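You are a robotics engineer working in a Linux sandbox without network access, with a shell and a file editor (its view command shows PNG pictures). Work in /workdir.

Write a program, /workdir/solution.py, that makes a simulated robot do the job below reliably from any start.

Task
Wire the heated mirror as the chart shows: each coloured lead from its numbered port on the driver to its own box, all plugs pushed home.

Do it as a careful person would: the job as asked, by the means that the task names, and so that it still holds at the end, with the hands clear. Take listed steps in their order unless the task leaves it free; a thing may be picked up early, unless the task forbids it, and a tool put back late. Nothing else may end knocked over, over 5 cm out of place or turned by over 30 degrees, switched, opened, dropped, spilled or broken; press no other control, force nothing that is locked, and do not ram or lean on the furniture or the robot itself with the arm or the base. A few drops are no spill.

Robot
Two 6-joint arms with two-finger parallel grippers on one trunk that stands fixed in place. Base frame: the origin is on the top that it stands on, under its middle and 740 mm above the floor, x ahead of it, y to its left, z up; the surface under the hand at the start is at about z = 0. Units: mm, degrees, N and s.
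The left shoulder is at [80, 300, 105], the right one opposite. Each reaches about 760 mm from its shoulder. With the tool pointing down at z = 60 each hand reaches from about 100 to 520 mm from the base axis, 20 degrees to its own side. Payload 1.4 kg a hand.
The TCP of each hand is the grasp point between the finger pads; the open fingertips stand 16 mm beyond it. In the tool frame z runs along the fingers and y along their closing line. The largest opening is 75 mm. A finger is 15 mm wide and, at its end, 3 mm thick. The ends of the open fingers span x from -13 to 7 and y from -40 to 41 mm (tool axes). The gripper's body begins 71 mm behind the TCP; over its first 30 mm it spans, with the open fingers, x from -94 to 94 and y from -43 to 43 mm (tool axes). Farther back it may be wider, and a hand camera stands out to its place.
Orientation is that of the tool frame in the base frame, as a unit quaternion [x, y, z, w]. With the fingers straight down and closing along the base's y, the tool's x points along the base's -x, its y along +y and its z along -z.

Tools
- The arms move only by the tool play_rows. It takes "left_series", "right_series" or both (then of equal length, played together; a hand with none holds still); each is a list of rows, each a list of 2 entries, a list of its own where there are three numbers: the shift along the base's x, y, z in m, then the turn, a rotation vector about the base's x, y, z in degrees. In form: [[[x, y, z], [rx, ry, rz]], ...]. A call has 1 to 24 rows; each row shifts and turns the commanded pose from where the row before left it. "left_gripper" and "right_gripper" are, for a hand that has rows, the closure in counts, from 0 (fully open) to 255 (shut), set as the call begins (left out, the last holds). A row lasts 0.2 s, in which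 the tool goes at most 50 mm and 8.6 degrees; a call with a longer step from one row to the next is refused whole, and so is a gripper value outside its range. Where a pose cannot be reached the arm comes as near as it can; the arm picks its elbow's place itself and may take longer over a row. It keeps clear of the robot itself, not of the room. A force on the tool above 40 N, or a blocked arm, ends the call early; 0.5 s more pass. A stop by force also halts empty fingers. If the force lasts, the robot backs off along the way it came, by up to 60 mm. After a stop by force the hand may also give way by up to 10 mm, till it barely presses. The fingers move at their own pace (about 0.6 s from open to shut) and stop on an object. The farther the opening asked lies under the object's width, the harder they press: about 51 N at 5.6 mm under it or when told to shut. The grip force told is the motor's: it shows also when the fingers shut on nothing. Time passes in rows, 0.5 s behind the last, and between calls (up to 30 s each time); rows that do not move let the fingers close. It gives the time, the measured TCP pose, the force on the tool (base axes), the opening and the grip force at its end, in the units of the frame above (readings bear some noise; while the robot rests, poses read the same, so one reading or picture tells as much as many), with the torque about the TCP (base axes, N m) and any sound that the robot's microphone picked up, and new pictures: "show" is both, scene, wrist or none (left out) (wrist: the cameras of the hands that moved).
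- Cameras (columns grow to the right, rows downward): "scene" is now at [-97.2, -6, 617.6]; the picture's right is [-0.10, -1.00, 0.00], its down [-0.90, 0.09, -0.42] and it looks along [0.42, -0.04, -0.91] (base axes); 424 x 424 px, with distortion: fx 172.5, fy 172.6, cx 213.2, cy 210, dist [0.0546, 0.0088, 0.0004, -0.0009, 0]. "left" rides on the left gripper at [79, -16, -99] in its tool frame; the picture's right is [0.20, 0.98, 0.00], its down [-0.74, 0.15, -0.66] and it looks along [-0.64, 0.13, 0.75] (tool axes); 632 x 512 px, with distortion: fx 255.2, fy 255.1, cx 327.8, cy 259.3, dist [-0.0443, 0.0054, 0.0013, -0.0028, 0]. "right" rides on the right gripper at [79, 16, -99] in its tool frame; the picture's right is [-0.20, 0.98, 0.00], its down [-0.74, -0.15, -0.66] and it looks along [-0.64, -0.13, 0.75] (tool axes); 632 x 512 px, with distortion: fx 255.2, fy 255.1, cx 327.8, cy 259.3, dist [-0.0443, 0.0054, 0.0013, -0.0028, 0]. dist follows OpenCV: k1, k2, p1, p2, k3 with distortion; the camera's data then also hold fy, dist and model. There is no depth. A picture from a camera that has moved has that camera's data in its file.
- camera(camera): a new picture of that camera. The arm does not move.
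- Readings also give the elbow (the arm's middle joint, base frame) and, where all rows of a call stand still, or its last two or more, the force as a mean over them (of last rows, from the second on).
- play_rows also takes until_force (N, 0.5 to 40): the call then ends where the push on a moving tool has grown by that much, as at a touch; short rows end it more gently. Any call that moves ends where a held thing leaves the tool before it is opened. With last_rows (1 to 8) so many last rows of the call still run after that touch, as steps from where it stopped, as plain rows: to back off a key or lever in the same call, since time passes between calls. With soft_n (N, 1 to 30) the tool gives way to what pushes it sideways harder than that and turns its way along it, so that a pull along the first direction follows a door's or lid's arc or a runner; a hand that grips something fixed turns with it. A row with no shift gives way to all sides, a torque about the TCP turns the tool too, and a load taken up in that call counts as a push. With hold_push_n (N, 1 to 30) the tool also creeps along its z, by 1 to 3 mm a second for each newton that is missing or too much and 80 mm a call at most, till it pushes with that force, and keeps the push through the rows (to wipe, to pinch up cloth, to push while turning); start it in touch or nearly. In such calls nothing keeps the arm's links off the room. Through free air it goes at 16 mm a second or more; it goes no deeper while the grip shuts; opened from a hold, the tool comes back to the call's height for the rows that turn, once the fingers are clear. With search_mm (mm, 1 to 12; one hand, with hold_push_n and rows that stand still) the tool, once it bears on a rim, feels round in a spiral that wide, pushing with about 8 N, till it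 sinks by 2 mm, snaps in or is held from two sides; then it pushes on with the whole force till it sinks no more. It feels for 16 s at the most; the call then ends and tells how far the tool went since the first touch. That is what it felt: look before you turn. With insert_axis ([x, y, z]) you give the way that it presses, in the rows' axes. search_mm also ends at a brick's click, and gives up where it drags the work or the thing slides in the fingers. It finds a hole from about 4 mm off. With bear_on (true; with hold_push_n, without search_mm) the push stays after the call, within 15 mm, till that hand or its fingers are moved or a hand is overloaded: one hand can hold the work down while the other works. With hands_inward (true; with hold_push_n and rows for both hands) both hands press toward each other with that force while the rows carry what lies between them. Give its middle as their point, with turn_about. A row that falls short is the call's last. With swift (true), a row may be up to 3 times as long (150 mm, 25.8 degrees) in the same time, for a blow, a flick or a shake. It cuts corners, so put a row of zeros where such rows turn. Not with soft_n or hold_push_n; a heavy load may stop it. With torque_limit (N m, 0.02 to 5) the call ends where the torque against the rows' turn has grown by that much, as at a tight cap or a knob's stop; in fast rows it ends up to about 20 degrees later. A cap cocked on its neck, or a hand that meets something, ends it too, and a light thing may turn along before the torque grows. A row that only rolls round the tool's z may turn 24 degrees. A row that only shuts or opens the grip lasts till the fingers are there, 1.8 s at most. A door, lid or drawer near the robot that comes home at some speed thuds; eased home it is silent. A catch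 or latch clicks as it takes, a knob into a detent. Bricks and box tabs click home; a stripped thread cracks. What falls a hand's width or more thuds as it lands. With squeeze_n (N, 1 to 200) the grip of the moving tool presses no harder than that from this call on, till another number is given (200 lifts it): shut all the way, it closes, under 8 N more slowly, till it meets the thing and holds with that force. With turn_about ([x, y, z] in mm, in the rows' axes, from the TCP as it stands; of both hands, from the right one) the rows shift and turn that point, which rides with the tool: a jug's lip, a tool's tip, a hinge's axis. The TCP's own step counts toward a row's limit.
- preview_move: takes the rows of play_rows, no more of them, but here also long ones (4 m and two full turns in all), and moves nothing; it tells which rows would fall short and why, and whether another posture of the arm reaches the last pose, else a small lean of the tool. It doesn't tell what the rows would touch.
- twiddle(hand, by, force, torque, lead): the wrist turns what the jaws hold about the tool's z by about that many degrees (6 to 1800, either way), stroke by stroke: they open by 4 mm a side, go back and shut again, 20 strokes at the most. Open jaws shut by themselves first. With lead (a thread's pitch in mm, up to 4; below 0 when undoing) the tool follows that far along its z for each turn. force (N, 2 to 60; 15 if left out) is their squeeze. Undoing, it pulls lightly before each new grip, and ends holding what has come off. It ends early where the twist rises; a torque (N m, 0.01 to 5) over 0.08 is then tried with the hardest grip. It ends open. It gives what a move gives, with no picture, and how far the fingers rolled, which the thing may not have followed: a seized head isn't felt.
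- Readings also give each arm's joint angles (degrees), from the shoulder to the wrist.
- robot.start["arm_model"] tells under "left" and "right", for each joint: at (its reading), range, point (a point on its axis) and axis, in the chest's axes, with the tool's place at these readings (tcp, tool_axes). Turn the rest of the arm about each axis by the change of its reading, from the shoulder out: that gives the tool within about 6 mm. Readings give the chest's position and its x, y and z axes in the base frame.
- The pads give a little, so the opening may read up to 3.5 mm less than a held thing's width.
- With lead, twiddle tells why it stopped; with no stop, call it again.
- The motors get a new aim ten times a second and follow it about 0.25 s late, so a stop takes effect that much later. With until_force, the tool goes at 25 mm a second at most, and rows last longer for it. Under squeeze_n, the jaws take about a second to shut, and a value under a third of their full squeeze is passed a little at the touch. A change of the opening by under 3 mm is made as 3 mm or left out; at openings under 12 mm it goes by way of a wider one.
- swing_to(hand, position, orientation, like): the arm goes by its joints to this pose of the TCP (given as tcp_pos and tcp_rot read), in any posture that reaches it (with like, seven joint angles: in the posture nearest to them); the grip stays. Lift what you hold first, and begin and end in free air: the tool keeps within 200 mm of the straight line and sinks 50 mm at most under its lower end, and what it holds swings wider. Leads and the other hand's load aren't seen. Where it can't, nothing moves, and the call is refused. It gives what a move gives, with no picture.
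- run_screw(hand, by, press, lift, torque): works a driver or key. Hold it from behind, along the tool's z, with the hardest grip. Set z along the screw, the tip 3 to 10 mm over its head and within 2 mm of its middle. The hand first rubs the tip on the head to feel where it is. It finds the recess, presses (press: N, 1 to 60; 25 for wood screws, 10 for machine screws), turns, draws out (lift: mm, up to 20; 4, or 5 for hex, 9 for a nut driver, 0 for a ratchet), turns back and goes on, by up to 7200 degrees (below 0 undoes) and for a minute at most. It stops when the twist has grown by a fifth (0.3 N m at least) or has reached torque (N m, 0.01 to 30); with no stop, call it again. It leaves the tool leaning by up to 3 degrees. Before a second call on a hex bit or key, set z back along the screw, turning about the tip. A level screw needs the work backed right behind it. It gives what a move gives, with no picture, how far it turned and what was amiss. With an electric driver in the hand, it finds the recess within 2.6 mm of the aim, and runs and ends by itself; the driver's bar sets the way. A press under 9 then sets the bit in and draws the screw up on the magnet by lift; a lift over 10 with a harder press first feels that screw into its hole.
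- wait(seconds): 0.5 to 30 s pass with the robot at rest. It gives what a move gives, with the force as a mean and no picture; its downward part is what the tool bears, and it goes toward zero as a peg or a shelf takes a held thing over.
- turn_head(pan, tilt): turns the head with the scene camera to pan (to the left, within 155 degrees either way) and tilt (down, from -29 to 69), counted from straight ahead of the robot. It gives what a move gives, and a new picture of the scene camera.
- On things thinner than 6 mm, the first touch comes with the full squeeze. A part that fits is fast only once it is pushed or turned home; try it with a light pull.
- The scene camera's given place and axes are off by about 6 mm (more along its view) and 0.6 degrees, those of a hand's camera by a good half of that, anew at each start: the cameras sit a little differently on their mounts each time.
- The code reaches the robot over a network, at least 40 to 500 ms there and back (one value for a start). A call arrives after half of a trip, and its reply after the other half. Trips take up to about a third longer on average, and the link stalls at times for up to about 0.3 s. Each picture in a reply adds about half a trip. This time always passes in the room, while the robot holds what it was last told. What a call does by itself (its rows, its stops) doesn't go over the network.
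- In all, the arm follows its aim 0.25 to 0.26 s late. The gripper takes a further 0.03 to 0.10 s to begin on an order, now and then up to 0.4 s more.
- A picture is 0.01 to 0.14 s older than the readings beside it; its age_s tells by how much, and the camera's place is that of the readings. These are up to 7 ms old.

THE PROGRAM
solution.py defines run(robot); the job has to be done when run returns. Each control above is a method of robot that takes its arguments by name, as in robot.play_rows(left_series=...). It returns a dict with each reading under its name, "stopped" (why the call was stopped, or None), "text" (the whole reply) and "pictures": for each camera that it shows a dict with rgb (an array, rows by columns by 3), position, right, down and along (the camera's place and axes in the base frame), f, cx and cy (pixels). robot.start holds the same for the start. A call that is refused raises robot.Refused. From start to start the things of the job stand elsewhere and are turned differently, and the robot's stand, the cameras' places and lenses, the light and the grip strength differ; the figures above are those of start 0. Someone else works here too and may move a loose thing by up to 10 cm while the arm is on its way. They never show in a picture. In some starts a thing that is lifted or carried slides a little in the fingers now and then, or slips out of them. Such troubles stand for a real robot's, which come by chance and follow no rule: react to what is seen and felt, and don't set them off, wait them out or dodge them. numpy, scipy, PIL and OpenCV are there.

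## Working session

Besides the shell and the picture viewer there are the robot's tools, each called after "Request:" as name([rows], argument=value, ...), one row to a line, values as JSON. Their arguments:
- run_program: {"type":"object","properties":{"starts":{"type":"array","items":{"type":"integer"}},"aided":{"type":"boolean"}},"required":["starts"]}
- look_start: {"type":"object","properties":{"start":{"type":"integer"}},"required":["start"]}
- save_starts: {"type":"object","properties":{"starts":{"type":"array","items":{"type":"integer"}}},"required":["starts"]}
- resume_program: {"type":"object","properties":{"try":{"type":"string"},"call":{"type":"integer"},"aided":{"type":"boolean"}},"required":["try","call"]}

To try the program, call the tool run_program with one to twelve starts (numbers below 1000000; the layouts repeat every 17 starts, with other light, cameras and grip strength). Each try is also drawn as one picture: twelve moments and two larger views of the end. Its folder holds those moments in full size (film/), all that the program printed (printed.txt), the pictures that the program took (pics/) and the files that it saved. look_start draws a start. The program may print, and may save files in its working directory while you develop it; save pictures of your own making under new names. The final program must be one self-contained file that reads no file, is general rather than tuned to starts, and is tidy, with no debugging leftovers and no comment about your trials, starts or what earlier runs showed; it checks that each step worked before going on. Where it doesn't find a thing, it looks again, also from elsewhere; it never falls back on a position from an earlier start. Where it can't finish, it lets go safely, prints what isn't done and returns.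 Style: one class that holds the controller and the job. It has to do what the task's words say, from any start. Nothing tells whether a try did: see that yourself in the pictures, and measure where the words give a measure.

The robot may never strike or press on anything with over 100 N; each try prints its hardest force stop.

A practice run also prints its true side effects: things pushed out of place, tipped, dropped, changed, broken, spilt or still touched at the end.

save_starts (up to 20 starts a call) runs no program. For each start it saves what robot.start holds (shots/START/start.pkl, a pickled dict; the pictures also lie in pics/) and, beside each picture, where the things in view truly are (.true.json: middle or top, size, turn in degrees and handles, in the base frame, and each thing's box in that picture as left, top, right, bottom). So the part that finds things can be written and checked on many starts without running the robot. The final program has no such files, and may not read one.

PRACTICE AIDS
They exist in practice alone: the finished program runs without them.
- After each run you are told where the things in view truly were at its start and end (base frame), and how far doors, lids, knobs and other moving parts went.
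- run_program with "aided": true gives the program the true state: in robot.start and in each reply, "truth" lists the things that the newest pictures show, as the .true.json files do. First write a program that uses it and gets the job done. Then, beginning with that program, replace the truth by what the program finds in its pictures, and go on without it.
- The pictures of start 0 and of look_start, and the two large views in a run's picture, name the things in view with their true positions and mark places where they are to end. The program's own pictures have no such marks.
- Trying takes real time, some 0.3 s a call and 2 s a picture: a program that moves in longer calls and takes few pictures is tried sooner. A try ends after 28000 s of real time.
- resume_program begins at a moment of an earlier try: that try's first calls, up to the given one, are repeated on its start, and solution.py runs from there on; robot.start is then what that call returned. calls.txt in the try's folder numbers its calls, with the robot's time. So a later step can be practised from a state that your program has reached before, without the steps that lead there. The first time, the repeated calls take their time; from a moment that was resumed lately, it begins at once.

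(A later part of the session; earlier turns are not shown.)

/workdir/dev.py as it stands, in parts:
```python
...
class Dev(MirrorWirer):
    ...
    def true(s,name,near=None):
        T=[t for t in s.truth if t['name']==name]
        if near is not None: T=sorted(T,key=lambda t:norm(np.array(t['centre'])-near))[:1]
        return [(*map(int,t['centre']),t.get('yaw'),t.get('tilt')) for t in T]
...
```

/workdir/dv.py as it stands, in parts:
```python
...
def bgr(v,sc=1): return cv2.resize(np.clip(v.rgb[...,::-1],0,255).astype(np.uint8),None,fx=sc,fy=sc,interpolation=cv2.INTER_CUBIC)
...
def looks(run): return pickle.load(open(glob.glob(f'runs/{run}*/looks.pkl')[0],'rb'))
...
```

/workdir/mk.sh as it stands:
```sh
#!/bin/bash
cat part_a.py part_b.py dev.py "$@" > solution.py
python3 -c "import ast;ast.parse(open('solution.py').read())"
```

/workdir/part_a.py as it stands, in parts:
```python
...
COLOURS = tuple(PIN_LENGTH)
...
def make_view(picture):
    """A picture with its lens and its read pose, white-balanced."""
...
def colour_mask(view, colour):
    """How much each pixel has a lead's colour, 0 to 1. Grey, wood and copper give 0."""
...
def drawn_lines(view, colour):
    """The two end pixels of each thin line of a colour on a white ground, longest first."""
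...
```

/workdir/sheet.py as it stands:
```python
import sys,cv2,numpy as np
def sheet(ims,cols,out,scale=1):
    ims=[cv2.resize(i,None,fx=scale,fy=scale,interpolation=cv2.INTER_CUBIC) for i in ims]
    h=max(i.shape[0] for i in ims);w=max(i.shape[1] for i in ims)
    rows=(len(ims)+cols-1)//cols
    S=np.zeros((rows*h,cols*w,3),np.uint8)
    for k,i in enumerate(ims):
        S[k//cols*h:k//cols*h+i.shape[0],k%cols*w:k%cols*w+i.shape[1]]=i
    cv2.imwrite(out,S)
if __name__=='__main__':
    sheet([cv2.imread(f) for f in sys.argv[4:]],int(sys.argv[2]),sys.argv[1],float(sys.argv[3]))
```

```bash
cd /workdir && cat part_b.py
```

```text
# ---------------------------------------------------------------- planning

def grip_on(forward, tilt):
    """The tool in the frame of a plug that it holds, with the pin pointing away from the camera or toward it."""
    return (shifted(-4.5, 0, 2.2 - BODY[2]) @ turned(z=0 if forward else 180) @ turned(y=180 - tilt)
            @ shifted(*-FINGERTIP))


GRIPS = [SimpleNamespace(hand=hand, pose=grip_on(forward, tilt), cost=cost) for hand in SIDES
         for forward, tilt, cost in ((True, 20, 0.0), (False, 0, 0.0), (False, -20, 0.15), (False, 15, 0.1))]
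# The corners of the slightly opened gripper, in the tool's frame.
GRIPPER_CORNERS = np.array([(x, side * y, z) for side in (1, -1) for back, front, y, z in (
    (-5, 3, 16, 16), (-17, 7, 19, 0), (-29, 8, 21, -13), (-40, 8, 28, -30), (-94, 94, 43, -71)) for x in (back, front)])
# Poses on the glass in which a plug may be laid, and the cells of the map of what lies there.
SPOTS = np.array([flat_pose(x, y, GLASS_Z + BODY[2], heading) for x in range(-110, 41, 15)
                  for y in range(-150, 151, 15) for heading in range(0, 360, 12)])
CELL = 3.0
CELLS = np.stack(np.meshgrid(np.arange(-180, 180, CELL), np.arange(-240, 240, CELL), [GLASS_Z + 2], indexing='ij'), -1)[:, :, 0]
BOX_TOPS = [(98, 155), (98, -155), (-85, 155), (-85, -155), (100, 65), (100, 0), (100, -65)]


def seat_of(name):
    """The pose of a plug that is home in this socket, in the mirror's frame."""
    return socket_pose(name) @ shifted(-BODY[0] - 0.3)


def levelled(pose):
    return flat_pose(*pose[:3, 3], heading_of(pose[:, 0]))


def points_of(poses, points):
    """Points given in each of a stack of poses."""
    return np.einsum('...ij,kj->...ki', poses[..., :3, :3], np.array(points, float)) + poses[..., None, :3, 3]


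def box_distance(points):
    outside = np.maximum(np.maximum(BOXES[:, 0] - points[..., None, :], points[..., None, :] - BOXES[:, 1]), 0)
    return norm(outside, axis=-1).min((-2, -1))


def cell_distance(taken, points):
    """How near each set of points comes to the taken cells of the map."""
    distance = CELL * cv2.distanceTransform((~taken).astype(np.uint8), cv2.DIST_L2, 5)
    index = np.clip(np.round((points - CELLS[0, 0])[..., :2] / CELL).astype(int), 0, np.array(taken.shape) - 1)
    return distance[index[..., 0], index[..., 1]].min(-1)


def shortfall(value, wanted):
    return np.maximum(wanted - value, 0)


# ---------------------------------------------------------------- the job

OPEN, SHUT = 160, 255
TRAVEL_Z = 115.0
CORD_SPAN = 320.0
BRACE_FORCE, PUSH_LIMIT = 24.0, 32.0
REST = [[0, 0, 0], [0, 0, 0]]
OTHER = {'left': 'right', 'right': 'left'}


class Setback(Exception):
    """A step that did not work out."""


class MirrorWirer:
    def __init__(self, robot):
        self.robot = robot
        self.state = robot.start
        # Learnt as the job goes: how far each arm's six joints are off their readings; the mirror's x, y, heading.
        self.estimate = np.zeros(15)
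        self.covariance = np.diag([2.0] * 12 + [15, 15, 3]) ** 2
        self.residual = {hand: np.eye(4) for hand in SIDES}
        self.tool_in_camera = {}
        self.aims = {}
        self.held = None
        self.wiring = {}
        self.loose = {}
        self.seated = {}
        self.cords = {colour: np.zeros(CELLS.shape[:2], bool) for colour in COLOURS}

    # ---- readings and beliefs

    def call(self, name, **arguments):
        reply = getattr(self.robot, name)(**arguments)
        if 'time' in reply:
            self.state = reply
        return reply

    @property
    def mirror(self):
        return flat_pose(*self.estimate[12:14], 0, self.estimate[14])

    def offsets(self, hand, estimate=None):
        return (self.estimate if estimate is None else estimate)[slice(0, 6) if hand == 'left' else slice(6, 12)]

    def read_pose(self, hand):
        return frame(Rotation.from_quat(self.state[hand + '_tcp_rot']).as_matrix(), self.state[hand + '_tcp_pos'])

    def read_joints(self, hand):
        return joints_for(hand, self.read_pose(hand))

    def gap(self, hand):
        return self.state[hand + '_finger_gap']

    def tool(self, hand):
        """Where the tool is believed to be."""
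        return tool_pose(hand, self.read_joints(hand) + self.offsets(hand)) @ self.residual[hand]

    def joints(self, hand, poses):
        """The joint readings at which the tool is believed to be at these poses."""
        return joints_for(hand, poses @ inv(self.residual[hand])) - self.offsets(hand)

    def on_glass(self, point):
        return (np.abs(moved(inv(self.mirror), point)[:2]) < GLASS_HALF).all()

    def floor(self, point):
        return (GLASS_Z, 0.15) if self.on_glass(point) else (7.0, 2.0)

    # ---- moving

    def play(self, hand, path, closure=None, rest=0):
        """Plays the steps between these poses. Gives the reason if it was stopped."""
        rows = [[((b[:3, 3] - a[:3, 3]) / 1000).tolist(), turn_of(b @ inv(a)).tolist()] for a, b in zip(path, path[1:])]
        rows += [REST] * rest
        options = {} if closure is None else {hand + '_gripper': closure}
        for first in range(0, len(rows), 24):
            if self.call('play_rows', **{hand + '_series': rows[first:first + 24]}, **options)['stopped']:
                self.aims.pop(hand, None)
                raise Setback(f'the {hand} hand was stopped: {self.state["stopped"]}')

    def go(self, hand, *goals, pace=30.0, closure=None):
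        """Takes the tool through these poses: straight where they lie near each other, else by the joints."""
        path = [self.read_pose(hand)]
        for goal in goals:
            start, end = joints_for(hand, path[-1]), self.joints(hand, goal)
            origin, target = path[-1][:3, 3], tool_pose(hand, end)[:3, 3]
            trial = [tool_pose(hand, joints) for joints in np.linspace(start, end, 9)]
            count = 1 + int(8 * max(max(norm(b[:3, 3] - a[:3, 3]) / pace, norm(turn_of(b @ inv(a))) / 7)
                                    for a, b in zip(trial, trial[1:])))
            straight = slice(0 if norm((target - origin)[:2]) < 80 else 2, 3)
            for part in np.arange(1, count + 1) / count:
                path.append(tool_pose(hand, start + part * (end - start)))
                path[-1][straight, 3] = (origin + part * (target - origin))[straight]
        self.play(hand, path, closure)

    def eased(self, hand, pose, height=0.0):
        """The pose, at this height at least and leaning outward just as far as the arm needs to reach it."""
        heading = heading_of(pose[:3, 3] - arm_base(hand))
        leans = [turned(z=heading) @ turned(y=-angle) @ turned(z=-heading) for angle in range(0, 61, 3)]
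        poses = np.array([frame((lean @ pose)[:3, :3], (*pose[:2, 3], max(pose[2, 3], height))) for lean in leans])
        return poses[np.argmax(np.minimum(room_in(self.joints(hand, poses))[:, :5].min(1), 3))]

    def cross(self, hand, goal, height=TRAVEL_Z, **options):
        """Up, across and down again."""
        self.go(hand, self.eased(hand, self.tool(hand), height), self.eased(hand, goal, height), self.eased(hand, goal),
                **options)

    def travel(self, hand, goal, **options):
        self.park(OTHER[hand])
        self.cross(hand, goal, **options)

    def park(self, hand):
        goal = flat_pose(*arm_base(hand)[:2], 150, 75 * SIDES[hand]) @ shifted(250) @ turned(y=170)
        if norm(self.tool(hand)[:3, 3] - goal[:3, 3]) > 40:
            self.cross(hand, goal, 130.0, pace=40.0)

    def work_fingers(self, hand, closure):
        self.play(hand, [], closure, rest=3)

    def aim(self, hand, joints, pace=2.0):
        """Moves the joints' aims of an arm that bears on something."""
        start = self.aims.get(hand, self.read_joints(hand))
        self.aims[hand] = joints
        steps = np.linspace(start, joints, 2 + int(np.abs(joints - start).max() / pace))
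        self.play(hand, [tool_pose(hand, step) for step in steps], rest=1)

    def relax(self, hand):
        if hand in self.aims:
            self.aim(hand, self.read_joints(hand), pace=3.0)
            del self.aims[hand]

    # ---- looking

    def picture(self, camera):
        return make_view(self.call('camera', camera=camera)['pictures'][camera])

    def look(self, hand, spread=13.0):
        """A picture from the hand, with the camera's pose. It corrects the beliefs where it shows the mirror."""
        view = self.picture(hand)
        view.blinds = gripper_solids(self.tool_in_camera[hand], self.gap(hand))
        guess = self.tool_in_camera[hand] @ inv(self.tool(hand)) @ self.mirror
        view.fit = fit_mirror(view, guess, spread)
        view.registered = view.fit.good > 50 and view.fit.share > 0.55
        if view.registered:
            self.learn(hand, view.fit)
        view.camera = self.tool(hand) @ inv(self.tool_in_camera[hand])
        if view.registered:
            self.map_cords(view)
        return view

    def look_at_mirror(self, hand):
        for spread in (13.0, 104.0):
            view = self.look(hand, spread)
            if view.registered:
                return view
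        raise Setback('the mirror is not where it was')

    def learn(self, hand, fit):
        """A Kalman step with the tool's pose as seen against the mirror."""
        seen, joints = inv(fit.pose) @ self.tool_in_camera[hand], self.read_joints(hand)

        def miss(estimate):
            mirror = flat_pose(*estimate[12:14], 0, estimate[14])
            expected = inv(mirror) @ tool_pose(hand, joints + self.offsets(hand, estimate))
            return np.r_[seen[:3, 3] - expected[:3, 3], turn_of(seen @ inv(expected))]

        error = miss(self.estimate)
        slopes = np.array([error - miss(self.estimate + step / 10) for step in np.eye(15)]).T * 10
        lever = np.block([[np.eye(3), np.cross(np.eye(3), seen[:3, 3]).T], [np.zeros((3, 3)), np.degrees(np.eye(3))]])
        sight_noise = 2 * lever @ fit.covariance @ lever.T
        noise = sight_noise + np.diag([1.5, 1.5, 1.5, 0.4, 0.4, 0.4]) ** 2
        if error @ inv(slopes @ self.covariance @ slopes.T + noise) @ error > 30:
            self.covariance[12:, 12:] += np.diag([30, 30, 8]) ** 2
        weight = inv(slopes @ self.covariance @ slopes.T + noise)
        gain = self.covariance @ slopes.T @ weight
        self.estimate = self.estimate + gain @ error
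        self.covariance += np.diag([0.02] * 12 + [0.2, 0.2, 0.05]) ** 2 - gain @ slopes @ self.covariance
        flaw = sight_noise @ weight @ error
        seen = frame((turned(*-flaw[3:]) @ seen)[:3, :3], seen[:3, 3] - flaw[:3])
        self.residual[hand] = inv(tool_pose(hand, joints + self.offsets(hand))) @ self.mirror @ seen

    def map_cords(self, view):
        """Notes which cells of the glass in view have a lead on them."""
        cells, pose = CELLS.reshape(-1, 3), inv(view.camera) @ self.mirror
        points, eye = moved(pose, cells), inv(pose)[:3, 3]
        pixels = project(view, points)
        seen = ((pixels > 2) & (pixels < np.array(view.rgb.shape[1::-1]) - 3)).all(1) & (points[:, 2] > 30)
        seen &= (norm(points, axis=1) < 2 * eye[2]) & ~hidden(view.blinds, points, np.zeros(3))
        for colour in COLOURS:
            if not (self.held and self.held.colour == colour):
                self.cords[colour].reshape(-1)[seen] = sample(colour_mask(view, colour), pixels)[seen] > 0.4

    def overlook(self, point, hand=None, height=140.0, spread=13.0, **options):
        """Looks down on a point of the table with the nearer hand."""
        hand = hand or ('left' if point[1] > 0 else 'right')
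        way = np.asarray(point[:2]) - arm_base(hand)[:2]
        above = flat_pose(*arm_base(hand)[:2], height, heading_of(way)) @ shifted(np.clip(norm(way), 170, 440))
        self.travel(hand, above @ turned(y=180), **options)
        return self.look(hand, spread)

    def scene_views(self):
        """Pictures from the head, turned another way each time, with the arms out of the way."""
        for hand in SIDES:
            self.park(hand)
        for pan, tilt in ((0, 58), (20, 50), (-20, 50), (35, 62), (-35, 62), (0, 40)):
            yield make_view(self.call('turn_head', pan=pan, tilt=tilt)['pictures']['scene'])

    def find_mirror(self):
        """Spots the mirror from the head, then measures it, and where each camera sits, from the hands."""
        for scene in self.scene_views():
            place, score = spot_mirror(scene)
            if score < 0.3:
                continue
            self.estimate[12:] = place
            self.covariance[12:, 12:] += np.diag([15, 15, 3]) ** 2
            if all(self.calibrate(hand) for hand in SIDES):
                return
        raise Setback('the mirror was not found')

    def calibrate(self, hand):
        for x, y in ((-20, 50), (-50, 90), (10, 20)):
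            point = moved(self.mirror, (x, SIDES[hand] * y, 130))
            self.travel(hand, flat_pose(*point, heading_of(point - arm_base(hand))) @ turned(y=180), closure=0)
            if hand not in self.tool_in_camera:
                view = self.picture(hand)
                fit = fit_fingers(view, inv(view.pose) @ self.read_pose(hand), self.gap(hand))
                if fit.share < 0.75:
                    continue
                self.tool_in_camera[hand] = fit.pose
            if self.look(hand, 39.0).registered:
                return True
        return False

    def find_wiring(self):
        for scene in self.scene_views():
            self.wiring = read_chart(scene) or {}
            if self.wiring:
                return scene
        raise Setback('the chart could not be read')

    def loose_in(self, view, colour):
        """The poses of the plugs of a colour that lie in a picture, but for those in sockets."""
        eye = view.camera[:3, 3]
        seats = [(self.mirror @ seat_of(name))[:3, 3] - eye for name in self.seated if self.seated[name] == colour]
        poses = [plug.pose for plug in find_plugs(view, view.camera, colour, self.floor)]
        return [pose for pose in poses
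                if all(norm(np.cross(seat, pose[:3, 3] - eye)) > 14 * norm(pose[:3, 3] - eye) for seat in seats)]

    def survey(self, colour, count, hints):
        """Finds this many loose plugs of a colour: at the hints, else where the head sees them, else all over."""
        def places():
            yield from hints
            yield from spot_plugs(next(self.scene_views()), colour)[:4]
            for y, x in product((70, -70, 230, -230, 390, -390, 530, -530), (-90, 50)):
                yield moved(self.mirror, (x, y, 0))

        found = []
        for place in places():
            if any(norm(pose[:2, 3] - place[:2]) < 25 for pose in found):
                continue
            for pose in self.loose_in(self.overlook(place, closure=OPEN), colour):
                if all(norm(pose[:2, 3] - other[:2, 3]) > 18 for other in found):
                    found.append(pose)
            if len(found) >= count:
                return sorted(found[:count], key=lambda pose: norm(pose[:2, 3] - self.mirror[:2, 3]))
        raise Setback(f'the {colour} plugs were not found')

    def follow(self, hand, colour, expected, within):
        """Looks for a lying plug near where it is expected."""
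        view = self.look_at_mirror(hand) if self.on_glass(expected[:3, 3]) else self.look(hand)
        near = [pose for pose in self.loose_in(view, colour) if norm(pose[:2, 3] - expected[:2, 3]) < within]
        if not near:
            raise Setback(f'the {colour} plug is not where it was')
        return min(near, key=lambda pose: norm(pose[:2, 3] - expected[:2, 3]))

    # ---- planning

    def grip_cost(self, grip, plugs, play):
        """What it costs to have the grip on plugs lying like this, if they may yet turn by play degrees."""
        tools = plugs @ grip.pose
        room = room_in(self.joints(grip.hand, tools))
        clear = box_distance(points_of(inv(self.mirror) @ tools, GRIPPER_CORNERS))
        cost = 0.03 * shortfall(room[..., 5], 8 + play) + 0.03 * shortfall(room[..., :5].min(-1), 8)
        return np.where((room.min(-1) > 2) & (clear > 0), cost + grip.cost + 0.1 * shortfall(clear, 6), np.inf)

    def braces(self, hand):
        """The ways in which a hand can press the mirror down by one of its boxes."""
        ways = []
        for top, roll, lean in product(BOX_TOPS, (0, -70, 70), (0, 15, 30)):
            point = moved(self.mirror, (*top, BOXES[0, 1, 2]))
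            pose = (flat_pose(*point, heading_of(point - arm_base(hand))) @ turned(y=-lean) @ turned(z=roll)
                    @ turned(y=180) @ shifted(*-FINGERTIP))
            joints = self.joints(hand, pose)
            if room_in(joints).min() > 5:
                aims = loaded(hand, joints, FINGERTIP, np.array([0, 0, -BRACE_FORCE]))
                if room_in(aims).min() > 1:
                    ways.append(SimpleNamespace(pose=inv(self.mirror) @ pose, cost=0.005 * lean + 0.001 * abs(roll),
                                                balls=np.r_[arm_balls(hand, joints), arm_balls(hand, aims)]))
        return ways

    def endings(self, name):
        """For each grip, the best way to push a plug into this socket while the other hand braces the mirror."""
        braces = {hand: self.braces(hand) for hand in SIDES}
        best = [SimpleNamespace(cost=np.inf) for _ in GRIPS]
        for (index, grip), lean in product(enumerate(GRIPS), (0, 10, -10, 20, -20)):
            seat = self.mirror @ seat_of(name) @ turned(x=lean)
            stances = [self.joints(grip.hand, seat @ shifted(x) @ grip.pose) for x in (0, -35)]
            if room_in(np.array(stances)).min() < 4:
                continue
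            stances.append(loaded(grip.hand, stances[0], moved(inv(grip.pose), (20, 0, 0)), PUSH_LIMIT * seat[:3, 0]))
            room = room_in(np.array(stances)).min()
            balls = np.concatenate([arm_balls(grip.hand, joints) for joints in stances])
            for brace in braces[OTHER[grip.hand]] if room > 0 else ():
                clear = (norm(balls[:, None, :3] - brace.balls[:, :3], axis=2) - balls[:, 3:] - brace.balls[:, 3]).min()
                off_line = abs((inv(seat_of(name)) @ brace.pose)[1, 3])
                cost = (0.025 * abs(lean) + 0.03 * shortfall(room, 12) + brace.cost + 0.02 * shortfall(clear, 60)
                        + 0.001 * off_line)
                if clear > 15 and cost < best[index].cost:
                    best[index] = SimpleNamespace(cost=cost, lean=lean, brace=brace.pose)
        return best

    def spot_costs(self, colour, partner):
        """How ill each spot suits a plug of this lead: too near boxes, cords, its sockets or its partner."""
        body = points_of(SPOTS, [(x, 0, 0) for x in (-30, -15, 0, 12, 24)])
        others = np.any([self.cords[other] for other in COLOURS if other != colour], axis=0)
        lanes = np.concatenate([moved(seat_of(name), [(x, 0, -14) for x in range(-60, 15, 15)])
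                                for name in set(self.wiring[colour]) | set(self.seated)])
        kept = np.r_[lanes, moved(inv(self.mirror) @ partner, [(x, 0, 0) for x in (-45, -30, -15, 0, 20)])]
        apart = norm(body[:, :, None] - kept, axis=3).min((1, 2))
        clear = np.minimum(box_distance(body), GLASS_HALF[0] + 8 + body[..., 0].min(1))
        cost = (0.08 * shortfall(cell_distance(others, body), 24) + 0.04 * shortfall(apart, 55)
                + 0.03 * shortfall(cell_distance(self.cords[colour], body), 16) + 0.03 * shortfall(clear, 40))
        return np.where((clear > 18) & (apart > 22), cost, np.inf)

    def plan(self, colour, plug, name, partner):
        """For each grip, the best next move of a lying plug: into its socket, or to a spot for another grip."""
        spots, spot_costs = self.mirror @ SPOTS, self.spot_costs(colour, partner)
        endings = self.endings(name)
        laying = np.array([self.grip_cost(grip, spots, 0) for grip in GRIPS]) + spot_costs
        taking = np.array([self.grip_cost(grip, spots, 20) for grip in GRIPS]) + 1
        to_go = np.array([ending.cost for ending in endings])
        for _ in range(3):
            onward = (taking + to_go[:, None]).min(0)
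            to_go = np.minimum(to_go, (laying + onward).min(1) + 0.4)
        tails = points_of(spots, [(-30, 0, 0)])[:, 0]
        trail = moved(plug, (-160, 0, 0)) - tails
        bend = np.abs(wrapped(np.degrees(np.arctan2(-trail[:, 1], -trail[:, 0]) - np.arctan2(*spots[:, 1::-1, 0].T))))
        stretch = norm(tails - moved(partner, (-30, 0, 0)), axis=1)
        laying += onward + 0.02 * shortfall(45, bend) + 0.04 * shortfall(CORD_SPAN, stretch)
        laying[:, (norm(spots[:, :2, 3] - plug[:2, 3], axis=1) < 30) & (spots[:, :3, 0] @ plug[:3, 0] > 0.9)] = np.inf
        within_cord = norm(moved(self.mirror @ seat_of(name), (-60, 0, 0)) - moved(partner, (-30, 0, 0))) < CORD_SPAN
        moves = []
        for grip, ending, costs in zip(GRIPS, endings, laying):
            ends = within_cord and ending.cost <= costs.min()
            cost = self.grip_cost(grip, levelled(plug), 0) + (ending.cost if ends else costs.min())
            moves.append(SimpleNamespace(grip=grip, cost=cost, ending=ending if ends else None, spot=SPOTS[costs.argmin()]))
        return moves

    # ---- handling plugs

    def take(self, colour, plug, grip):
        """Picks up a lying plug that the hand hovers over."""
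        hand = grip.hand
        self.go(hand, self.eased(hand, shifted(z=20) @ levelled(plug) @ grip.pose))
        plug = self.follow(hand, colour, plug, 12)
        for _ in range(3):
            self.go(hand, levelled(plug) @ grip.pose, pace=8.0)
            plug = self.follow(hand, colour, plug, 12)
            off = (inv(levelled(plug)) @ self.tool(hand) - grip.pose)[:3, 3]
            if (np.abs(off) < (2.0, 3.0, 2.0)).all():
                break
        self.work_fingers(hand, SHUT)
        lay = inv(self.tool(hand)) @ plug
        self.held = SimpleNamespace(hand=hand, colour=colour, pose=None, seen=None)
        if not 10.5 < self.gap(hand) < 13.8:
            raise Setback(f'the fingers did not close on the {colour} plug alone')
        view = self.look(hand)
        centred = shifted(lay[0, 3], 0, lay[2, 3]) @ turned(y=np.degrees(np.arctan2(-lay[2, 0], lay[0, 0]))) @ turned(x=180)
        self.held.pose = centred
        self.held.seen = self.fit_held(view, centred).pose

    def fit_held(self, view, guess):
        camera = self.tool_in_camera[self.held.hand]
        fit = fit_plug(view, self.held.colour, camera @ guess, (3, 1, 3, 1, 5, 2))
        fit.pose = inv(camera) @ fit.pose
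        return fit

    def watch(self):
        """Looks at the mirror and the held plug. Gives the plug's pose in the mirror's frame."""
        held = self.held
        if self.gap(held.hand) < 10.5:
            raise Setback(f'the {held.colour} plug slipped out')
        view = self.look_at_mirror(held.hand)
        fit = self.fit_held(view, held.seen)
        slip = inv(held.seen) @ fit.pose
        if fit.share > 0.6 and (norm(slip[:3, 3]) > 1.5 or abs(turn_of(slip)[1]) > 4):
            held.pose, held.seen = held.pose @ shifted(slip[0, 3], 0, slip[2, 3]) @ turned(y=turn_of(slip)[1]), fit.pose
        return inv(self.mirror) @ self.tool(held.hand) @ held.pose

    def holding(self, pose):
        """The tool's pose that puts the held plug at this pose in the mirror's frame."""
        return self.mirror @ pose @ inv(self.held.pose)

    def release(self):
        hand, self.held = self.held.hand, None
        self.relax(hand)
        self.work_fingers(hand, OPEN)
        self.go(hand, self.eased(hand, self.tool(hand) @ shifted(z=-55)), pace=20.0)

    def lay(self, spot):
        """Lays the held plug on the glass, coming in along its pin so that the cord trails. Gives where it lies."""
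        hand, colour = self.held.hand, self.held.colour
        self.travel(hand, self.holding(spot @ shifted(-20, 0, 50)), pace=22.0)
        self.watch()
        self.go(hand, self.holding(spot @ shifted(-12, 0, 10)), pace=15.0)
        self.watch()
        self.go(hand, self.holding(spot @ shifted(z=0.3)), pace=5.0)
        self.release()
        return self.follow(hand, colour, self.mirror @ spot, 40)

    def brace(self, hand, pose):
        self.cross(hand, self.mirror @ shifted(z=15) @ pose, 130.0, closure=SHUT)
        self.go(hand, self.mirror @ pose, pace=5.0)
        self.aim(hand, loaded(hand, self.read_joints(hand), FINGERTIP, np.array([0, 0, -BRACE_FORCE])))

    def unbrace(self, hand):
        self.relax(hand)
        self.park(hand)

    def line_up(self, seat, offset):
        """Brings the pin's tip up to the hole along its axis. The joints stick and slip, so it looks at each step."""
        hand, pin = self.held.hand, PIN_LENGTH[self.held.colour]
        away = 13.0
        for _ in range(12):
            self.go(hand, self.holding(seat @ shifted(-pin - away, *offset)), pace=4.0)
            tip = moved(inv(seat) @ self.watch(), (BODY[0] + pin, 0, 0)) - (BODY[0], *offset)
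            miss = norm(tip[1:])
            if tip[0] > -3 and miss < 0.8:
                return
            away = max(1.5, 0.5 * -tip[0]) if miss < 2.5 or tip[0] < -6 else 6.0
        raise Setback('the pin could not be lined up')

    def push(self, seat):
        """Pushes along the pin, harder step by step, till the plug snaps home."""
        hand, joints = self.held.hand, self.read_joints(self.held.hand)
        start, point = self.read_pose(hand) @ self.held.pose, moved(self.held.pose, (20, 0, 0))
        snapped = False
        for force in (2, 4, *np.arange(8, PUSH_LIMIT + 1, 4)):
            self.aim(hand, loaded(hand, joints, point, force * start[:3, 0]), pace=1.0)
            snapped = 'snap' in self.state['text']
            if snapped or norm(turn_of(inv(start) @ self.read_pose(hand) @ self.held.pose)) > 6:
                break
        self.relax(hand)
        return (inv(seat) @ self.watch())[0, 3] > (-3.0 if snapped else -1.2)

    def insert(self, name, ending):
        hand, colour = self.held.hand, self.held.colour
        seat = seat_of(name) @ turned(x=ending.lean)
        before = seat @ shifted(-PIN_LENGTH[colour] - 22)
        self.travel(hand, self.holding(shifted(z=40) @ before), pace=22.0)
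        self.watch()
        self.go(hand, self.holding(before), pace=15.0)
        self.brace(OTHER[hand], ending.brace)
        self.watch()
        for offset in ((0, 0), (0, 0), (0, 1.5), (0, -1.5)):
            self.line_up(seat, offset)
            if self.push(seat):
                break
        else:
            raise Setback(f'the {colour} plug did not go into {name}')
        self.release()
        self.unbrace(OTHER[hand])
        if not self.is_home(self.look_at_mirror(hand), colour, name, ending.lean):
            raise Setback(f'the {colour} plug did not stay in {name}')
        self.seated[name] = colour

    def is_home(self, view, colour, name, lean=0):
        seat = inv(view.camera) @ self.mirror @ seat_of(name) @ turned(x=lean)
        fit = fit_plug(view, colour, seat, (4, 0.4, 0.4, 10, 2, 2))
        return fit.share > 0.5 and (inv(seat) @ fit.pose)[0, 3] > -2.2

    # ---- the job itself

    def advance(self, colour, names):
        """Moves one plug of a lead a step on: first both onto the mirror, then each into its socket."""
        plugs = self.loose[colour]
        index = next((i for i, plug in enumerate(plugs) if not self.on_glass(plug[:3, 3])), 0)
        partner = plugs[1 - index] if len(plugs) > 1 else self.mirror @ seat_of(*set(self.wiring[colour]) - set(names))
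        moves = self.plan(colour, plugs[index], names[index], partner)
        choice = np.argmin([move.cost for move in moves])
        grip = GRIPS[choice]
        if np.isinf(moves[choice].cost):
            raise Setback(f'no hand can take the {colour} plug where it lies')
        self.travel(grip.hand, shifted(z=60) @ levelled(plugs[index]) @ grip.pose, closure=OPEN)
        plugs[index] = self.follow(grip.hand, colour, plugs[index], 30)
        moves = self.plan(colour, plugs[index], names[index], partner)
        move = moves[choice]
        if not move.cost < min(other.cost for other in moves) + 0.4:
            return
        self.take(colour, plugs[index], grip)
        if move.ending:
            self.insert(names[index], move.ending)
            del plugs[index]
        else:
            plugs[index] = self.lay(move.spot)

    def recover(self):
        """Takes the load off both hands and lays down what is held."""
        for hand in SIDES:
            self.relax(hand)
        if self.held:
            self.release()

    def wire(self, colour, hints):
        setbacks = 0
        for _ in range(24):
            names = [name for name in self.wiring[colour] if name not in self.seated]
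            if not names or setbacks > 5:
                return
            try:
                if colour not in self.loose:
                    self.loose[colour] = self.survey(colour, len(names), hints)
                self.advance(colour, names)
            except Setback as setback:
                print(f'Setback: {setback}')
                setbacks += 1
                hints = [plug[:2, 3] for plug in self.loose.pop(colour, [])]
                self.recover()

    def run(self):
        scene = self.find_wiring()
        self.find_mirror()
        hints = {colour: spot_plugs(scene, colour)[:1] for colour in COLOURS}
        for colour in sorted(COLOURS, key=lambda c: norm(hints[c][0] - self.mirror[:2, 3]) if hints[c] else 1000):
            self.wire(colour, hints[colour])
        for hand in SIDES:
            self.park(hand)
        print('Home:', self.seated)
```

```bash
cd /workdir && cat dev.py && cat dv.py && ls runs
```

```text
import pickle, time as _time, traceback
np.set_printoptions(precision=1, suppress=True, linewidth=200)
def p6(T): return np.r_[T[:3,3],Rotation.from_matrix(T[:3,:3]).as_euler('xyz',degrees=True)]
class Dev(MirrorWirer):
    def __init__(s,robot):
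        super().__init__(robot); s.n=0; s.looks=[]; s.truth=robot.start.get('truth',[]); s.t0=_time.time()
    def say(s,*a):
        with open('trace.txt','a') as f: print('%3d %4.0f'%(s.n,s.state['time']),*a,file=f)
    def call(s,name,**k):
        o=super().call(name,**k); s.n+=1
        if o.get('truth'): s.truth=o['truth']
        if o.get('pictures'): s.pic=o['pictures']
        if o.get('stopped'): s.say('STOP',o['stopped'][:160])
        if o.get('heard'): s.say('HEARD',o['heard'])
        if name=='turn_head': s.looks.append(dict(n=s.n,hand='scene',pic=s.packed('scene')))
        return o
    def packed(s,c):
        pic=dict(s.pic[c]); pic['rgb']=cv2.imencode('.jpg',pic['rgb'],[cv2.IMWRITE_JPEG_QUALITY,97,cv2.IMWRITE_JPEG_SAMPLING_FACTOR,cv2.IMWRITE_JPEG_SAMPLING_FACTOR_444])[1]; return pic
    def true(s,name,near=None):
        T=[t for t in s.truth if t['name']==name]
        if near is not None: T=sorted(T,key=lambda t:norm(np.array(t['centre'])-near))[:1]
        return [(*map(int,t['centre']),t.get('yaw'),t.get('tilt')) for t in T]
    def look(s,hand,spread=13.0):
        b=s.tool(hand); v=super().look(hand,spread); s.view=v
        s.say('    look',hand[0],'%d %.2f'%(v.fit.good,v.fit.share),'' if v.registered else 'NOREG','corr',p6(inv(b)@s.tool(hand)),'F',s.state[hand+'_force'],'gap',s.gap(hand))
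        s.looks.append(dict(n=s.n,hand=hand,pic=s.packed(hand),camera=v.camera,mirror=s.mirror,tic=s.tool_in_camera[hand],gap=s.gap(hand),reg=v.registered,truth=s.truth,held=dict(vars(s.held)) if s.held else None,state={k:x for k,x in s.state.items() if k not in('pictures','truth','text')}))
        return v
    def follow(s,hand,colour,expected,within):
        p=super().follow(hand,colour,expected,within);s.say('   plug',p6(p),'in tool',p6(inv(s.tool(hand))@p),s.true(colour+' plug',p[:3,3]));return p
    def loose_in(s,view,colour):
        s.say('    found',[(p.pose[:2,3].round().tolist(),round(p.share,2),round(p.likeness,2)) for p in find_plugs(view,view.camera,colour,s.floor)]) if DETAIL else 0
        return super().loose_in(view,colour)
    def fit_held(s,view,guess):
        f=super().fit_held(view,guess);s.say('    held',p6(inv(s.held.pose)@f.pose),'%.2f'%f.share);return f
    def watch(s):
        p=super().watch();s.say('   at',p6(inv(s.ref)@p),s.true(s.held.colour+' plug',(s.mirror@p)[:3,3]));return p
    def plan(s,colour,plug,name,partner):
        M=super().plan(colour,plug,name,partner);i=int(np.argmin([m.cost for m in M]));m=M[i]
        s.say(' plan',colour,name,'from',p6(inv(s.mirror)@plug)[[0,1,5]],np.array([x.cost for x in M]),i,('END lean %d brace %s'%(m.ending.lean,p6(m.ending.brace))) if m.ending else p6(m.spot)[[0,1,5]]);return M
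    def lay(s,spot):
        s.ref=spot;s.say('LAY',s.held.colour,s.held.hand,p6(spot)[[0,1,5]]);p=super().lay(spot);s.say('  laid off',p6(inv(s.mirror@spot)@p)[[0,1,5]]);return p
    def insert(s,name,ending):
        s.ref=seat_of(name)@turned(x=ending.lean);s.say('INSERT',s.held.colour,s.held.hand,name,'lean',ending.lean,'mirror',s.estimate[12:],s.true('heated mirror'));super().insert(name,ending);s.say('SEATED',name,s.estimate[12:])
    def aim(s,hand,joints,pace=2.0):
        a=s.read_pose(hand);super().aim(hand,joints,pace);s.say('    aim',hand[0],'F',s.state[hand+'_force'],'moved',p6(inv(a)@s.read_pose(hand)))
    def is_home(s,view,colour,name,lean=0):
        seat=inv(view.camera)@s.mirror@seat_of(name)@turned(x=lean);f=fit_plug(view,colour,seat,(4,.4,.4,10,2,2));r=super().is_home(view,colour,name,lean)
        s.say('  home?',name,r,p6(inv(seat)@f.pose),'%.2f'%f.share,s.true(colour+' plug',(s.mirror@seat_of(name))[:3,3]));return r
    def recover(s):
        import sys;s.say('SETBACK',sys.exc_info()[1]);super().recover()
    def save(s):
        s.say('END',len(s.seated),'real %.0f s'%(_time.time()-s.t0));pickle.dump(s.looks,open('looks.pkl','wb'))
DETAIL=False
def run(robot):
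    s=Dev(robot)
    try:s.run()
    finally:s.save()
import pickle,json,time,glob
from part_a import *
import part_a as A
from sheet import sheet
np.set_printoptions(precision=1,suppress=True,linewidth=170)
def bgr(v,sc=1): return cv2.resize(np.clip(v.rgb[...,::-1],0,255).astype(np.uint8),None,fx=sc,fy=sc,interpolation=cv2.INTER_CUBIC)
def dots(im,uv,sc,col,r=1):
    for u in uv: cv2.circle(im,tuple(((u+.5)*sc-.5).round().astype(int)),r,col,-1)
def drawplug(im,v,pose,c,sc):
    dots(im,project(v,moved(pose,plug_outline(v,pose,c)[:,:3])),sc,(255,0,255));dots(im,project(v,moved(pose,[[A.BODY[0]+PIN_LENGTH[c],0,0]])),sc,(255,255,0),2)
def drawmirror(im,v,pose,sc): dots(im,project(v,moved(pose,mirror_outline(v,pose)[:,:3])),sc,(0,200,0))
def p6(T): return np.r_[T[:3,3],Rotation.from_matrix(T[:3,:3]).as_euler('xyz',degrees=True)]
def tcp(o,h): return frame(Rotation.from_quat(o[h+'_tcp_rot']).as_matrix(),o[h+'_tcp_pos'])
def looks(run): return pickle.load(open(glob.glob(f'runs/{run}*/looks.pkl')[0],'rb'))
def lview(e):
    v=make_view(dict(e['pic'],rgb=cv2.imdecode(e['pic']['rgb'],1)));v.blinds=gripper_solids(e['tic'],e['gap']);v.camera=e['camera'];return v
002_start1
003_start0
004_start0
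005_start12
006_start0
007_start0
008_start0
008_start13
009_start0
009_start13
```

```bash
cd /workdir && sed -n 280,340p part_a.py && ./mk.sh && echo built
```

```text
def fit_outline(view, image, outline, pose, reaches, doubt, anchor=None):
    """Moves a thing's pose in the camera's frame till its outline lies on the image's edges.

    doubt is how far (three shifts, three turns, in the thing's axes) it may lie from anchor.
    Gives the pose, its covariance, the number of samples that fit and their share of those in view.
    """
    anchor = pose if anchor is None else anchor
    stiffness = 1 / np.r_[doubt[:3], np.radians(doubt[3:])] ** 2
    for reach in reaches:
        points, pixels, normals, weights = find_edges(view, image, outline, pose, reach)
        if len(points) < 6:
            return SimpleNamespace(pose=pose, covariance=np.diag(1 / stiffness), good=0.0, share=0.0)
        for _ in range(2):
            seen = moved(pose, points)
            miss = ((project(view, seen) - pixels) * normals).sum(1)
            scaled = normals * view.f / seen[:, 2:]
            pull = np.c_[scaled, -(scaled * seen[:, :2]).sum(1) / seen[:, 2]] @ pose[:3, :3]
            jacobian = np.c_[pull, np.cross(points, pull)]
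            trust = weights / (1 + (miss / (0.5 * reach)) ** 2) ** 2 / (0.35 * reach) ** 2
            off = inv(anchor) @ pose
            off = np.r_[off[:3, 3], cv2.Rodrigues(off[:3, :3])[0].ravel()]
            step = -np.linalg.solve(jacobian.T @ (jacobian * trust[:, None]) + np.diag(stiffness),
                                    jacobian.T @ (trust * miss) + stiffness * off)
            pose = pose @ frame(cv2.Rodrigues(step[3:])[0], step[:3])
    fitting = weights * np.exp(-0.5 * miss ** 2)
    return SimpleNamespace(pose=pose, covariance=inv(jacobian.T @ (jacobian * fitting[:, None]) + np.diag(stiffness)),
                           good=fitting.sum(), share=fitting.sum() / max(len(points), 12))


# ---------------------------------------------------------------- the gripper
# A finger in the tool's frame, with y counted outward from its pad.

FINGER_OUTLINE = np.array([(-29.8, 0.6, -15), (-17.1, -0.2, 0), (-7.4, 0, 11), (-4.3, 0, 14.1), (2.1, 0, 14.8),
                           (6.1, 2.5, 12.9), (6.4, 4.6, 0), (6.5, 6.8, -13), (6.9, 13.6, -30)])
FINGER_WAIST = [(-29, 0.2, -13), (-29, 7.5, -13), (10, 0.2, -13), (10, 7.5, -13)]
FINGER_PARTS = [np.array(FINGER_WAIST + [(-6, 0.2, 16.5), (-6, 3, 16.5), (6.5, 0.2, 16), (6.5, 3, 16)]),
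                np.array(FINGER_WAIST + [(-50, 0.2, -60), (-50, 27, -60), (12, 0.2, -60), (12, 27, -60)])]
GRIPPER_BODY = box_corners((-200, -46, -200), (12, 46, -64))
FINGERTIP = np.array([-1.0, 0.0, 16.0])


def gripper_solids(tool, gap):
    parts = [(part + [0, gap / 2, 0]) * [1, side, 1] for part in FINGER_PARTS for side in (1, -1)]
    return [ConvexHull(moved(tool, part)).equations for part in parts + [GRIPPER_BODY]]


def fit_fingers(view, guess, gap):
    """Fits the tool's pose in its camera's frame to the open fingers."""
    rows = []
    for side in (1, -1):
        points = (FINGER_OUTLINE + [0, gap / 2, 0]) * [1, side, 1]
        risings = [(-1, -side, 0.3)] * 3 + [(0, 0, 1)] + [(0, side, 0.2)] * 4
        for start, end, rising, count in zip(points, points[1:], risings, (10, 10, 5, 3, 3, 8, 6, 10)):
            rows += edge_samples(start, end, rising, 0, count)
    image, doubt = 0.7 * np.log(view.rgb.max(2) + 10), np.array([4, 4, 4, 0.35, 0.35, 0.35])
    fits = [fit_outline(view, image, np.array(rows), guess @ shifted(*offset), (9, 6, 4, 3, 2), doubt, guess)
            for offset in np.r_[np.zeros((1, 3)), 4 * np.eye(3), -4 * np.eye(3)]]
    return max(fits, key=lambda fit: fit.good)

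built
```

Request:
run_program(starts=[0,13], aided=true)

```text
start 0: the program crashed; ended at 21 s after 8 calls; force stops 0; side effects: none; picture: runs/010_start0/film.png
truly, at the start (base frame, mm): yellow lead middle [384.0, -384.0, 11.0]; yellow plug middle [262.0, -372.0, 15.0], turned -86.0 degrees; yellow plug middle [265.0, -414.0, 15.0], turned -86.0 degrees; blue lead middle [352.0, 390.0, 11.0]; blue plug middle [230.0, 365.0, 15.0], turned -88.0 degrees; red lead middle [390.0, -468.0, 11.0]; red plug middle [268.0, -456.0, 15.0], turned -86.0 degrees; red plug middle [271.0, -498.0, 15.0], turned -86.0 degrees; green lead middle [355.0, 306.0, 11.0]; green plug middle [234.0, 323.0, 15.0], turned -88.0 degrees; green plug middle [235.0, 281.0, 15.0], turned -88.0 degrees; lead board middle [324.0, 347.0, 4.0], turned -88.0 degrees; cable board middle [357.0, -429.0, 4.0], turned -86.0 degrees; wiring chart middle [612.0, 290.0, 133.0], turned -92.0 degrees; heated mirror middle [288.0, -26.0, 27.0], turned -101.0 degrees; folded green t-shirt middle [615.0, -499.0, 10.0], turned -1.0 degrees
truly, at the end (base frame, mm): yellow lead middle [384.0, -384.0, 11.0]; yellow plug middle [262.0, -372.0, 15.0], turned -86.0 degrees; yellow plug middle [265.0, -414.0, 15.0], turned -86.0 degrees; blue lead middle [352.0, 390.0, 11.0]; blue plug middle [229.0, 407.0, 15.0], turned -88.0 degrees; blue plug middle [230.0, 365.0, 15.0], turned -88.0 degrees; red lead middle [390.0, -468.0, 11.0]; red plug middle [268.0, -456.0, 15.0], turned -86.0 degrees; red plug middle [271.0, -498.0, 15.0], turned -86.0 degrees; green lead middle [355.0, 306.0, 11.0]; green plug middle [234.0, 323.0, 15.0], turned -88.0 degrees; green plug middle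 [235.0, 281.0, 15.0], turned -88.0 degrees; cable board middle [357.0, -429.0, 4.0], turned -86.0 degrees; lead board middle [324.0, 347.0, 4.0], turned -88.0 degrees
Traceback (most recent call last):
  File "solution.py", line 1227, in run
    try:s.run()
        ~~~~~^^
  File "solution.py", line 1162, in run
    scene = self.find_wiring()
  File "solution.py", line 870, in find_wiring
    raise Setback('the chart could not be read')
<run_path>.Setback: the chart could not be read

start 13: the program crashed; ended at 20 s after 8 calls; force stops 0; side effects: none; picture: runs/010_start13/film.png
truly, at the start (base frame, mm): yellow lead middle [328.0, -247.0, 11.0]; yellow plug middle [213.0, -203.0, 15.0], turned -101.0 degrees; yellow plug middle [205.0, -244.0, 15.0], turned -101.0 degrees; blue lead middle [342.0, 496.0, 11.0]; blue plug middle [226.0, 539.0, 15.0], turned -101.0 degrees; blue plug middle [218.0, 498.0, 15.0], turned -101.0 degrees; red lead middle [312.0, -329.0, 11.0]; red plug middle [197.0, -285.0, 15.0], turned -101.0 degrees; red plug middle [189.0, -327.0, 15.0], turned -101.0 degrees; green lead middle [327.0, 413.0, 11.0]; cable board middle [290.0, -282.0, 4.0], turned -101.0 degrees; folded blue t-shirt middle [568.0, -347.0, 31.0], turned 1.0 degrees; wiring chart middle [577.0, 413.0, 133.0], turned -89.0 degrees; folded green t-shirt middle [565.0, -349.0, 10.0], turned -1.0 degrees; lead board middle [305.0, 460.0, 4.0], turned -101.0 degrees; heated mirror middle [279.0, 69.0, 27.0], turned -93.0 degrees
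truly, at the end (base frame, mm): yellow lead middle [328.0, -247.0, 11.0]; yellow plug middle [213.0, -203.0, 15.0], turned -101.0 degrees; yellow plug middle [205.0, -244.0, 15.0], turned -101.0 degrees; blue lead middle [342.0, 496.0, 11.0]; blue plug middle [218.0, 498.0, 15.0], turned -101.0 degrees; red lead middle [312.0, -329.0, 11.0]; red plug middle [197.0, -285.0, 15.0], turned -101.0 degrees; red plug middle [189.0, -327.0, 15.0], turned -101.0 degrees; green lead middle [327.0, 413.0, 11.0]; green plug middle [212.0, 456.0, 15.0], turned -101.0 degrees; green plug middle [204.0, 415.0, 15.0], turned -101.0 degrees; lead board middle [305.0, 460.0, 4.0], turned -101.0 degrees; cable board middle [290.0, -282.0, 4.0], turned -101.0 degrees
Traceback (most recent call last):
  File "solution.py", line 1227, in run
    try:s.run()
        ~~~~~^^
  File "solution.py", line 1162, in run
    scene = self.find_wiring()
  File "solution.py", line 870, in find_wiring
    raise Setback('the chart could not be read')
<run_path>.Setback: the chart could not be read
```

```bash
cd /workdir && cat sheet.py && cat > t18.py <<'E'
from dv import *
def sview(e): return make_view(dict(e['pic'],rgb=cv2.imdecode(e['pic']['rgb'],1)))
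ims=[]
for r in('010_start0','010_start13'):
    L=looks(r)
    for e in L[:3]:
        v=sview(e); ims.append(bgr(v))
        print(r,[ (c,len(drawn_lines(v,c))) for c in COLOURS])
cv2.imwrite('v/a.png',np.vstack([np.hstack(ims[:3]),np.hstack(ims[3:])]))
E
python3 t18.py; ls runs/010_start0 runs/010_start0/pics
```

```text
import sys,cv2,numpy as np
def sheet(ims,cols,out,scale=1):
    ims=[cv2.resize(i,None,fx=scale,fy=scale,interpolation=cv2.INTER_CUBIC) for i in ims]
    h=max(i.shape[0] for i in ims);w=max(i.shape[1] for i in ims)
    rows=(len(ims)+cols-1)//cols
    S=np.zeros((rows*h,cols*w,3),np.uint8)
    for k,i in enumerate(ims):
        S[k//cols*h:k//cols*h+i.shape[0],k%cols*w:k%cols*w+i.shape[1]]=i
    cv2.imwrite(out,S)
if __name__=='__main__':
    sheet([cv2.imread(f) for f in sys.argv[4:]],int(sys.argv[2]),sys.argv[1],float(sys.argv[3]))
010_start0 [('yellow', 4), ('red', 3), ('green', 1), ('blue', 4)]
010_start0 [('yellow', 4), ('red', 4), ('green', 2), ('blue', 4)]
010_start0 [('yellow', 4), ('red', 2), ('green', 4), ('blue', 4)]
010_start13 [('yellow', 4), ('red', 4), ('green', 2), ('blue', 4)]
010_start13 [('yellow', 4), ('red', 4), ('green', 3), ('blue', 4)]
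010_start13 [('yellow', 4), ('red', 2), ('green', 3), ('blue', 4)]
runs/010_start0:
calls.txt
film
film.png
looks.pkl
pics
printed.txt
solution.py
trace.txt

runs/010_start0/pics:
000_left.json
000_left.png
000_right.json
000_right.png
000_scene.json
000_scene.png
004_scene.json
004_scene.png
005_scene.json
005_scene.png
006_scene.json
006_scene.png
007_scene.json
007_scene.png
008_scene.json
008_scene.png
009_scene.json
009_scene.png
```

View /workdir/v/a.png

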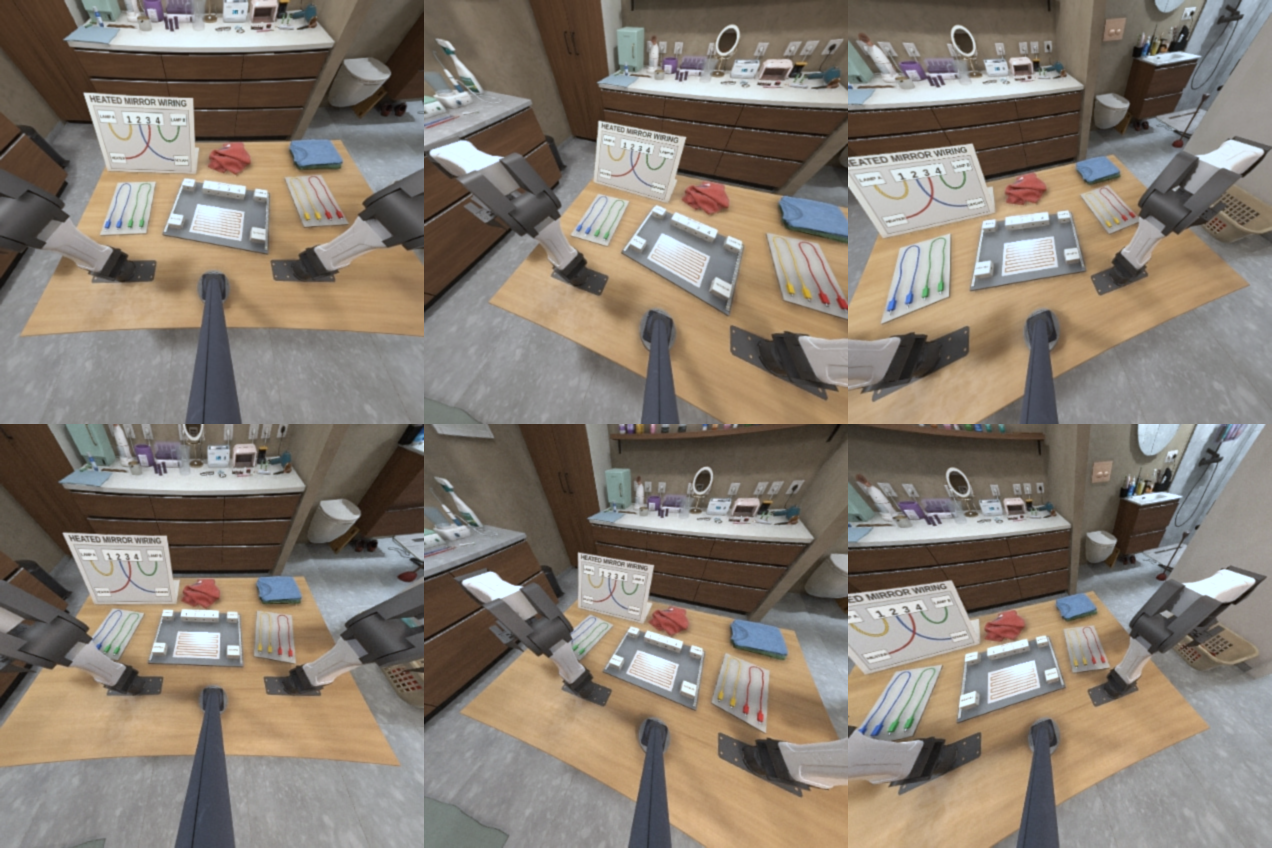

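```bash
cd /workdir && cat > t18.py <<'E'
from dv import *
def sview(e): return make_view(dict(e['pic'],rgb=cv2.imdecode(e['pic']['rgb'],1)))
ims=[]
for r in('010_start0','010_start13'):
    L=looks(r)
    v=sview(L[0]); 
    crop=lambda i:cv2.resize(i[80:250,50:220],None,fx=3,fy=3,interpolation=cv2.INTER_NEAREST)
    ims.append(crop(bgr(v)))
    m=np.zeros((424,424,3),np.uint8)
    ground = cv2.medianBlur(np.clip(view.rgb, 0, 255).astype(np.uint8), 11).astype(float) + 1 if 0 else cv2.medianBlur(np.clip(v.rgb, 0, 255).astype(np.uint8), 11).astype(float) + 1
    white = (ground.min(2) > 0.82 * ground.max(2)) & (ground.min(2) > 70)
    m[white]=60
    for c,col in zip(COLOURS,[(0,255,255),(0,0,255),(0,255,0),(255,0,0)]):
        m[(colour_mask(v,c)>.12)&white]=col
        for l in drawn_lines(v,c):
            for p in l: m[p[1],p[0]]=255
    ims.append(crop(m))
sheet(ims,2,'v/a.png')
E
python3 t18.py; python3 -c "
import json
for s in (0,13,5):
  for t in json.load(open(f'/workdir/shots/{s}/pics/000_scene.true.json'))['things'] if isinstance(json.load(open(f'/workdir/shots/{s}/pics/000_scene.true.json')),dict) else json.load(open(f'/workdir/shots/{s}/pics/000_scene.true.json')):
    if 'chart' in t['name']: print(t)
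"
```

```text
{'name': 'wiring chart', 'centre': [612.0, 290.0, 133.0], 'size': [420.0, 193.0, 265.0], 'yaw': -92.0, 'tilt': 0, 'foot_top_z': [0.0, 265.0], 'box': [56, 53, 182, 154]}
{'name': 'wiring chart', 'centre': [577.0, 413.0, 133.0], 'size': [420.0, 193.0, 265.0], 'yaw': -89.0, 'tilt': 0, 'foot_top_z': [0.0, 265.0], 'box': [104, 90, 204, 170]}
{'name': 'wiring chart', 'centre': [630.0, 162.0, 133.0], 'size': [420.0, 193.0, 265.0], 'yaw': -90.0, 'tilt': 0, 'foot_top_z': [0.0, 265.0], 'box': [-8, 79, 168, 200]}
```

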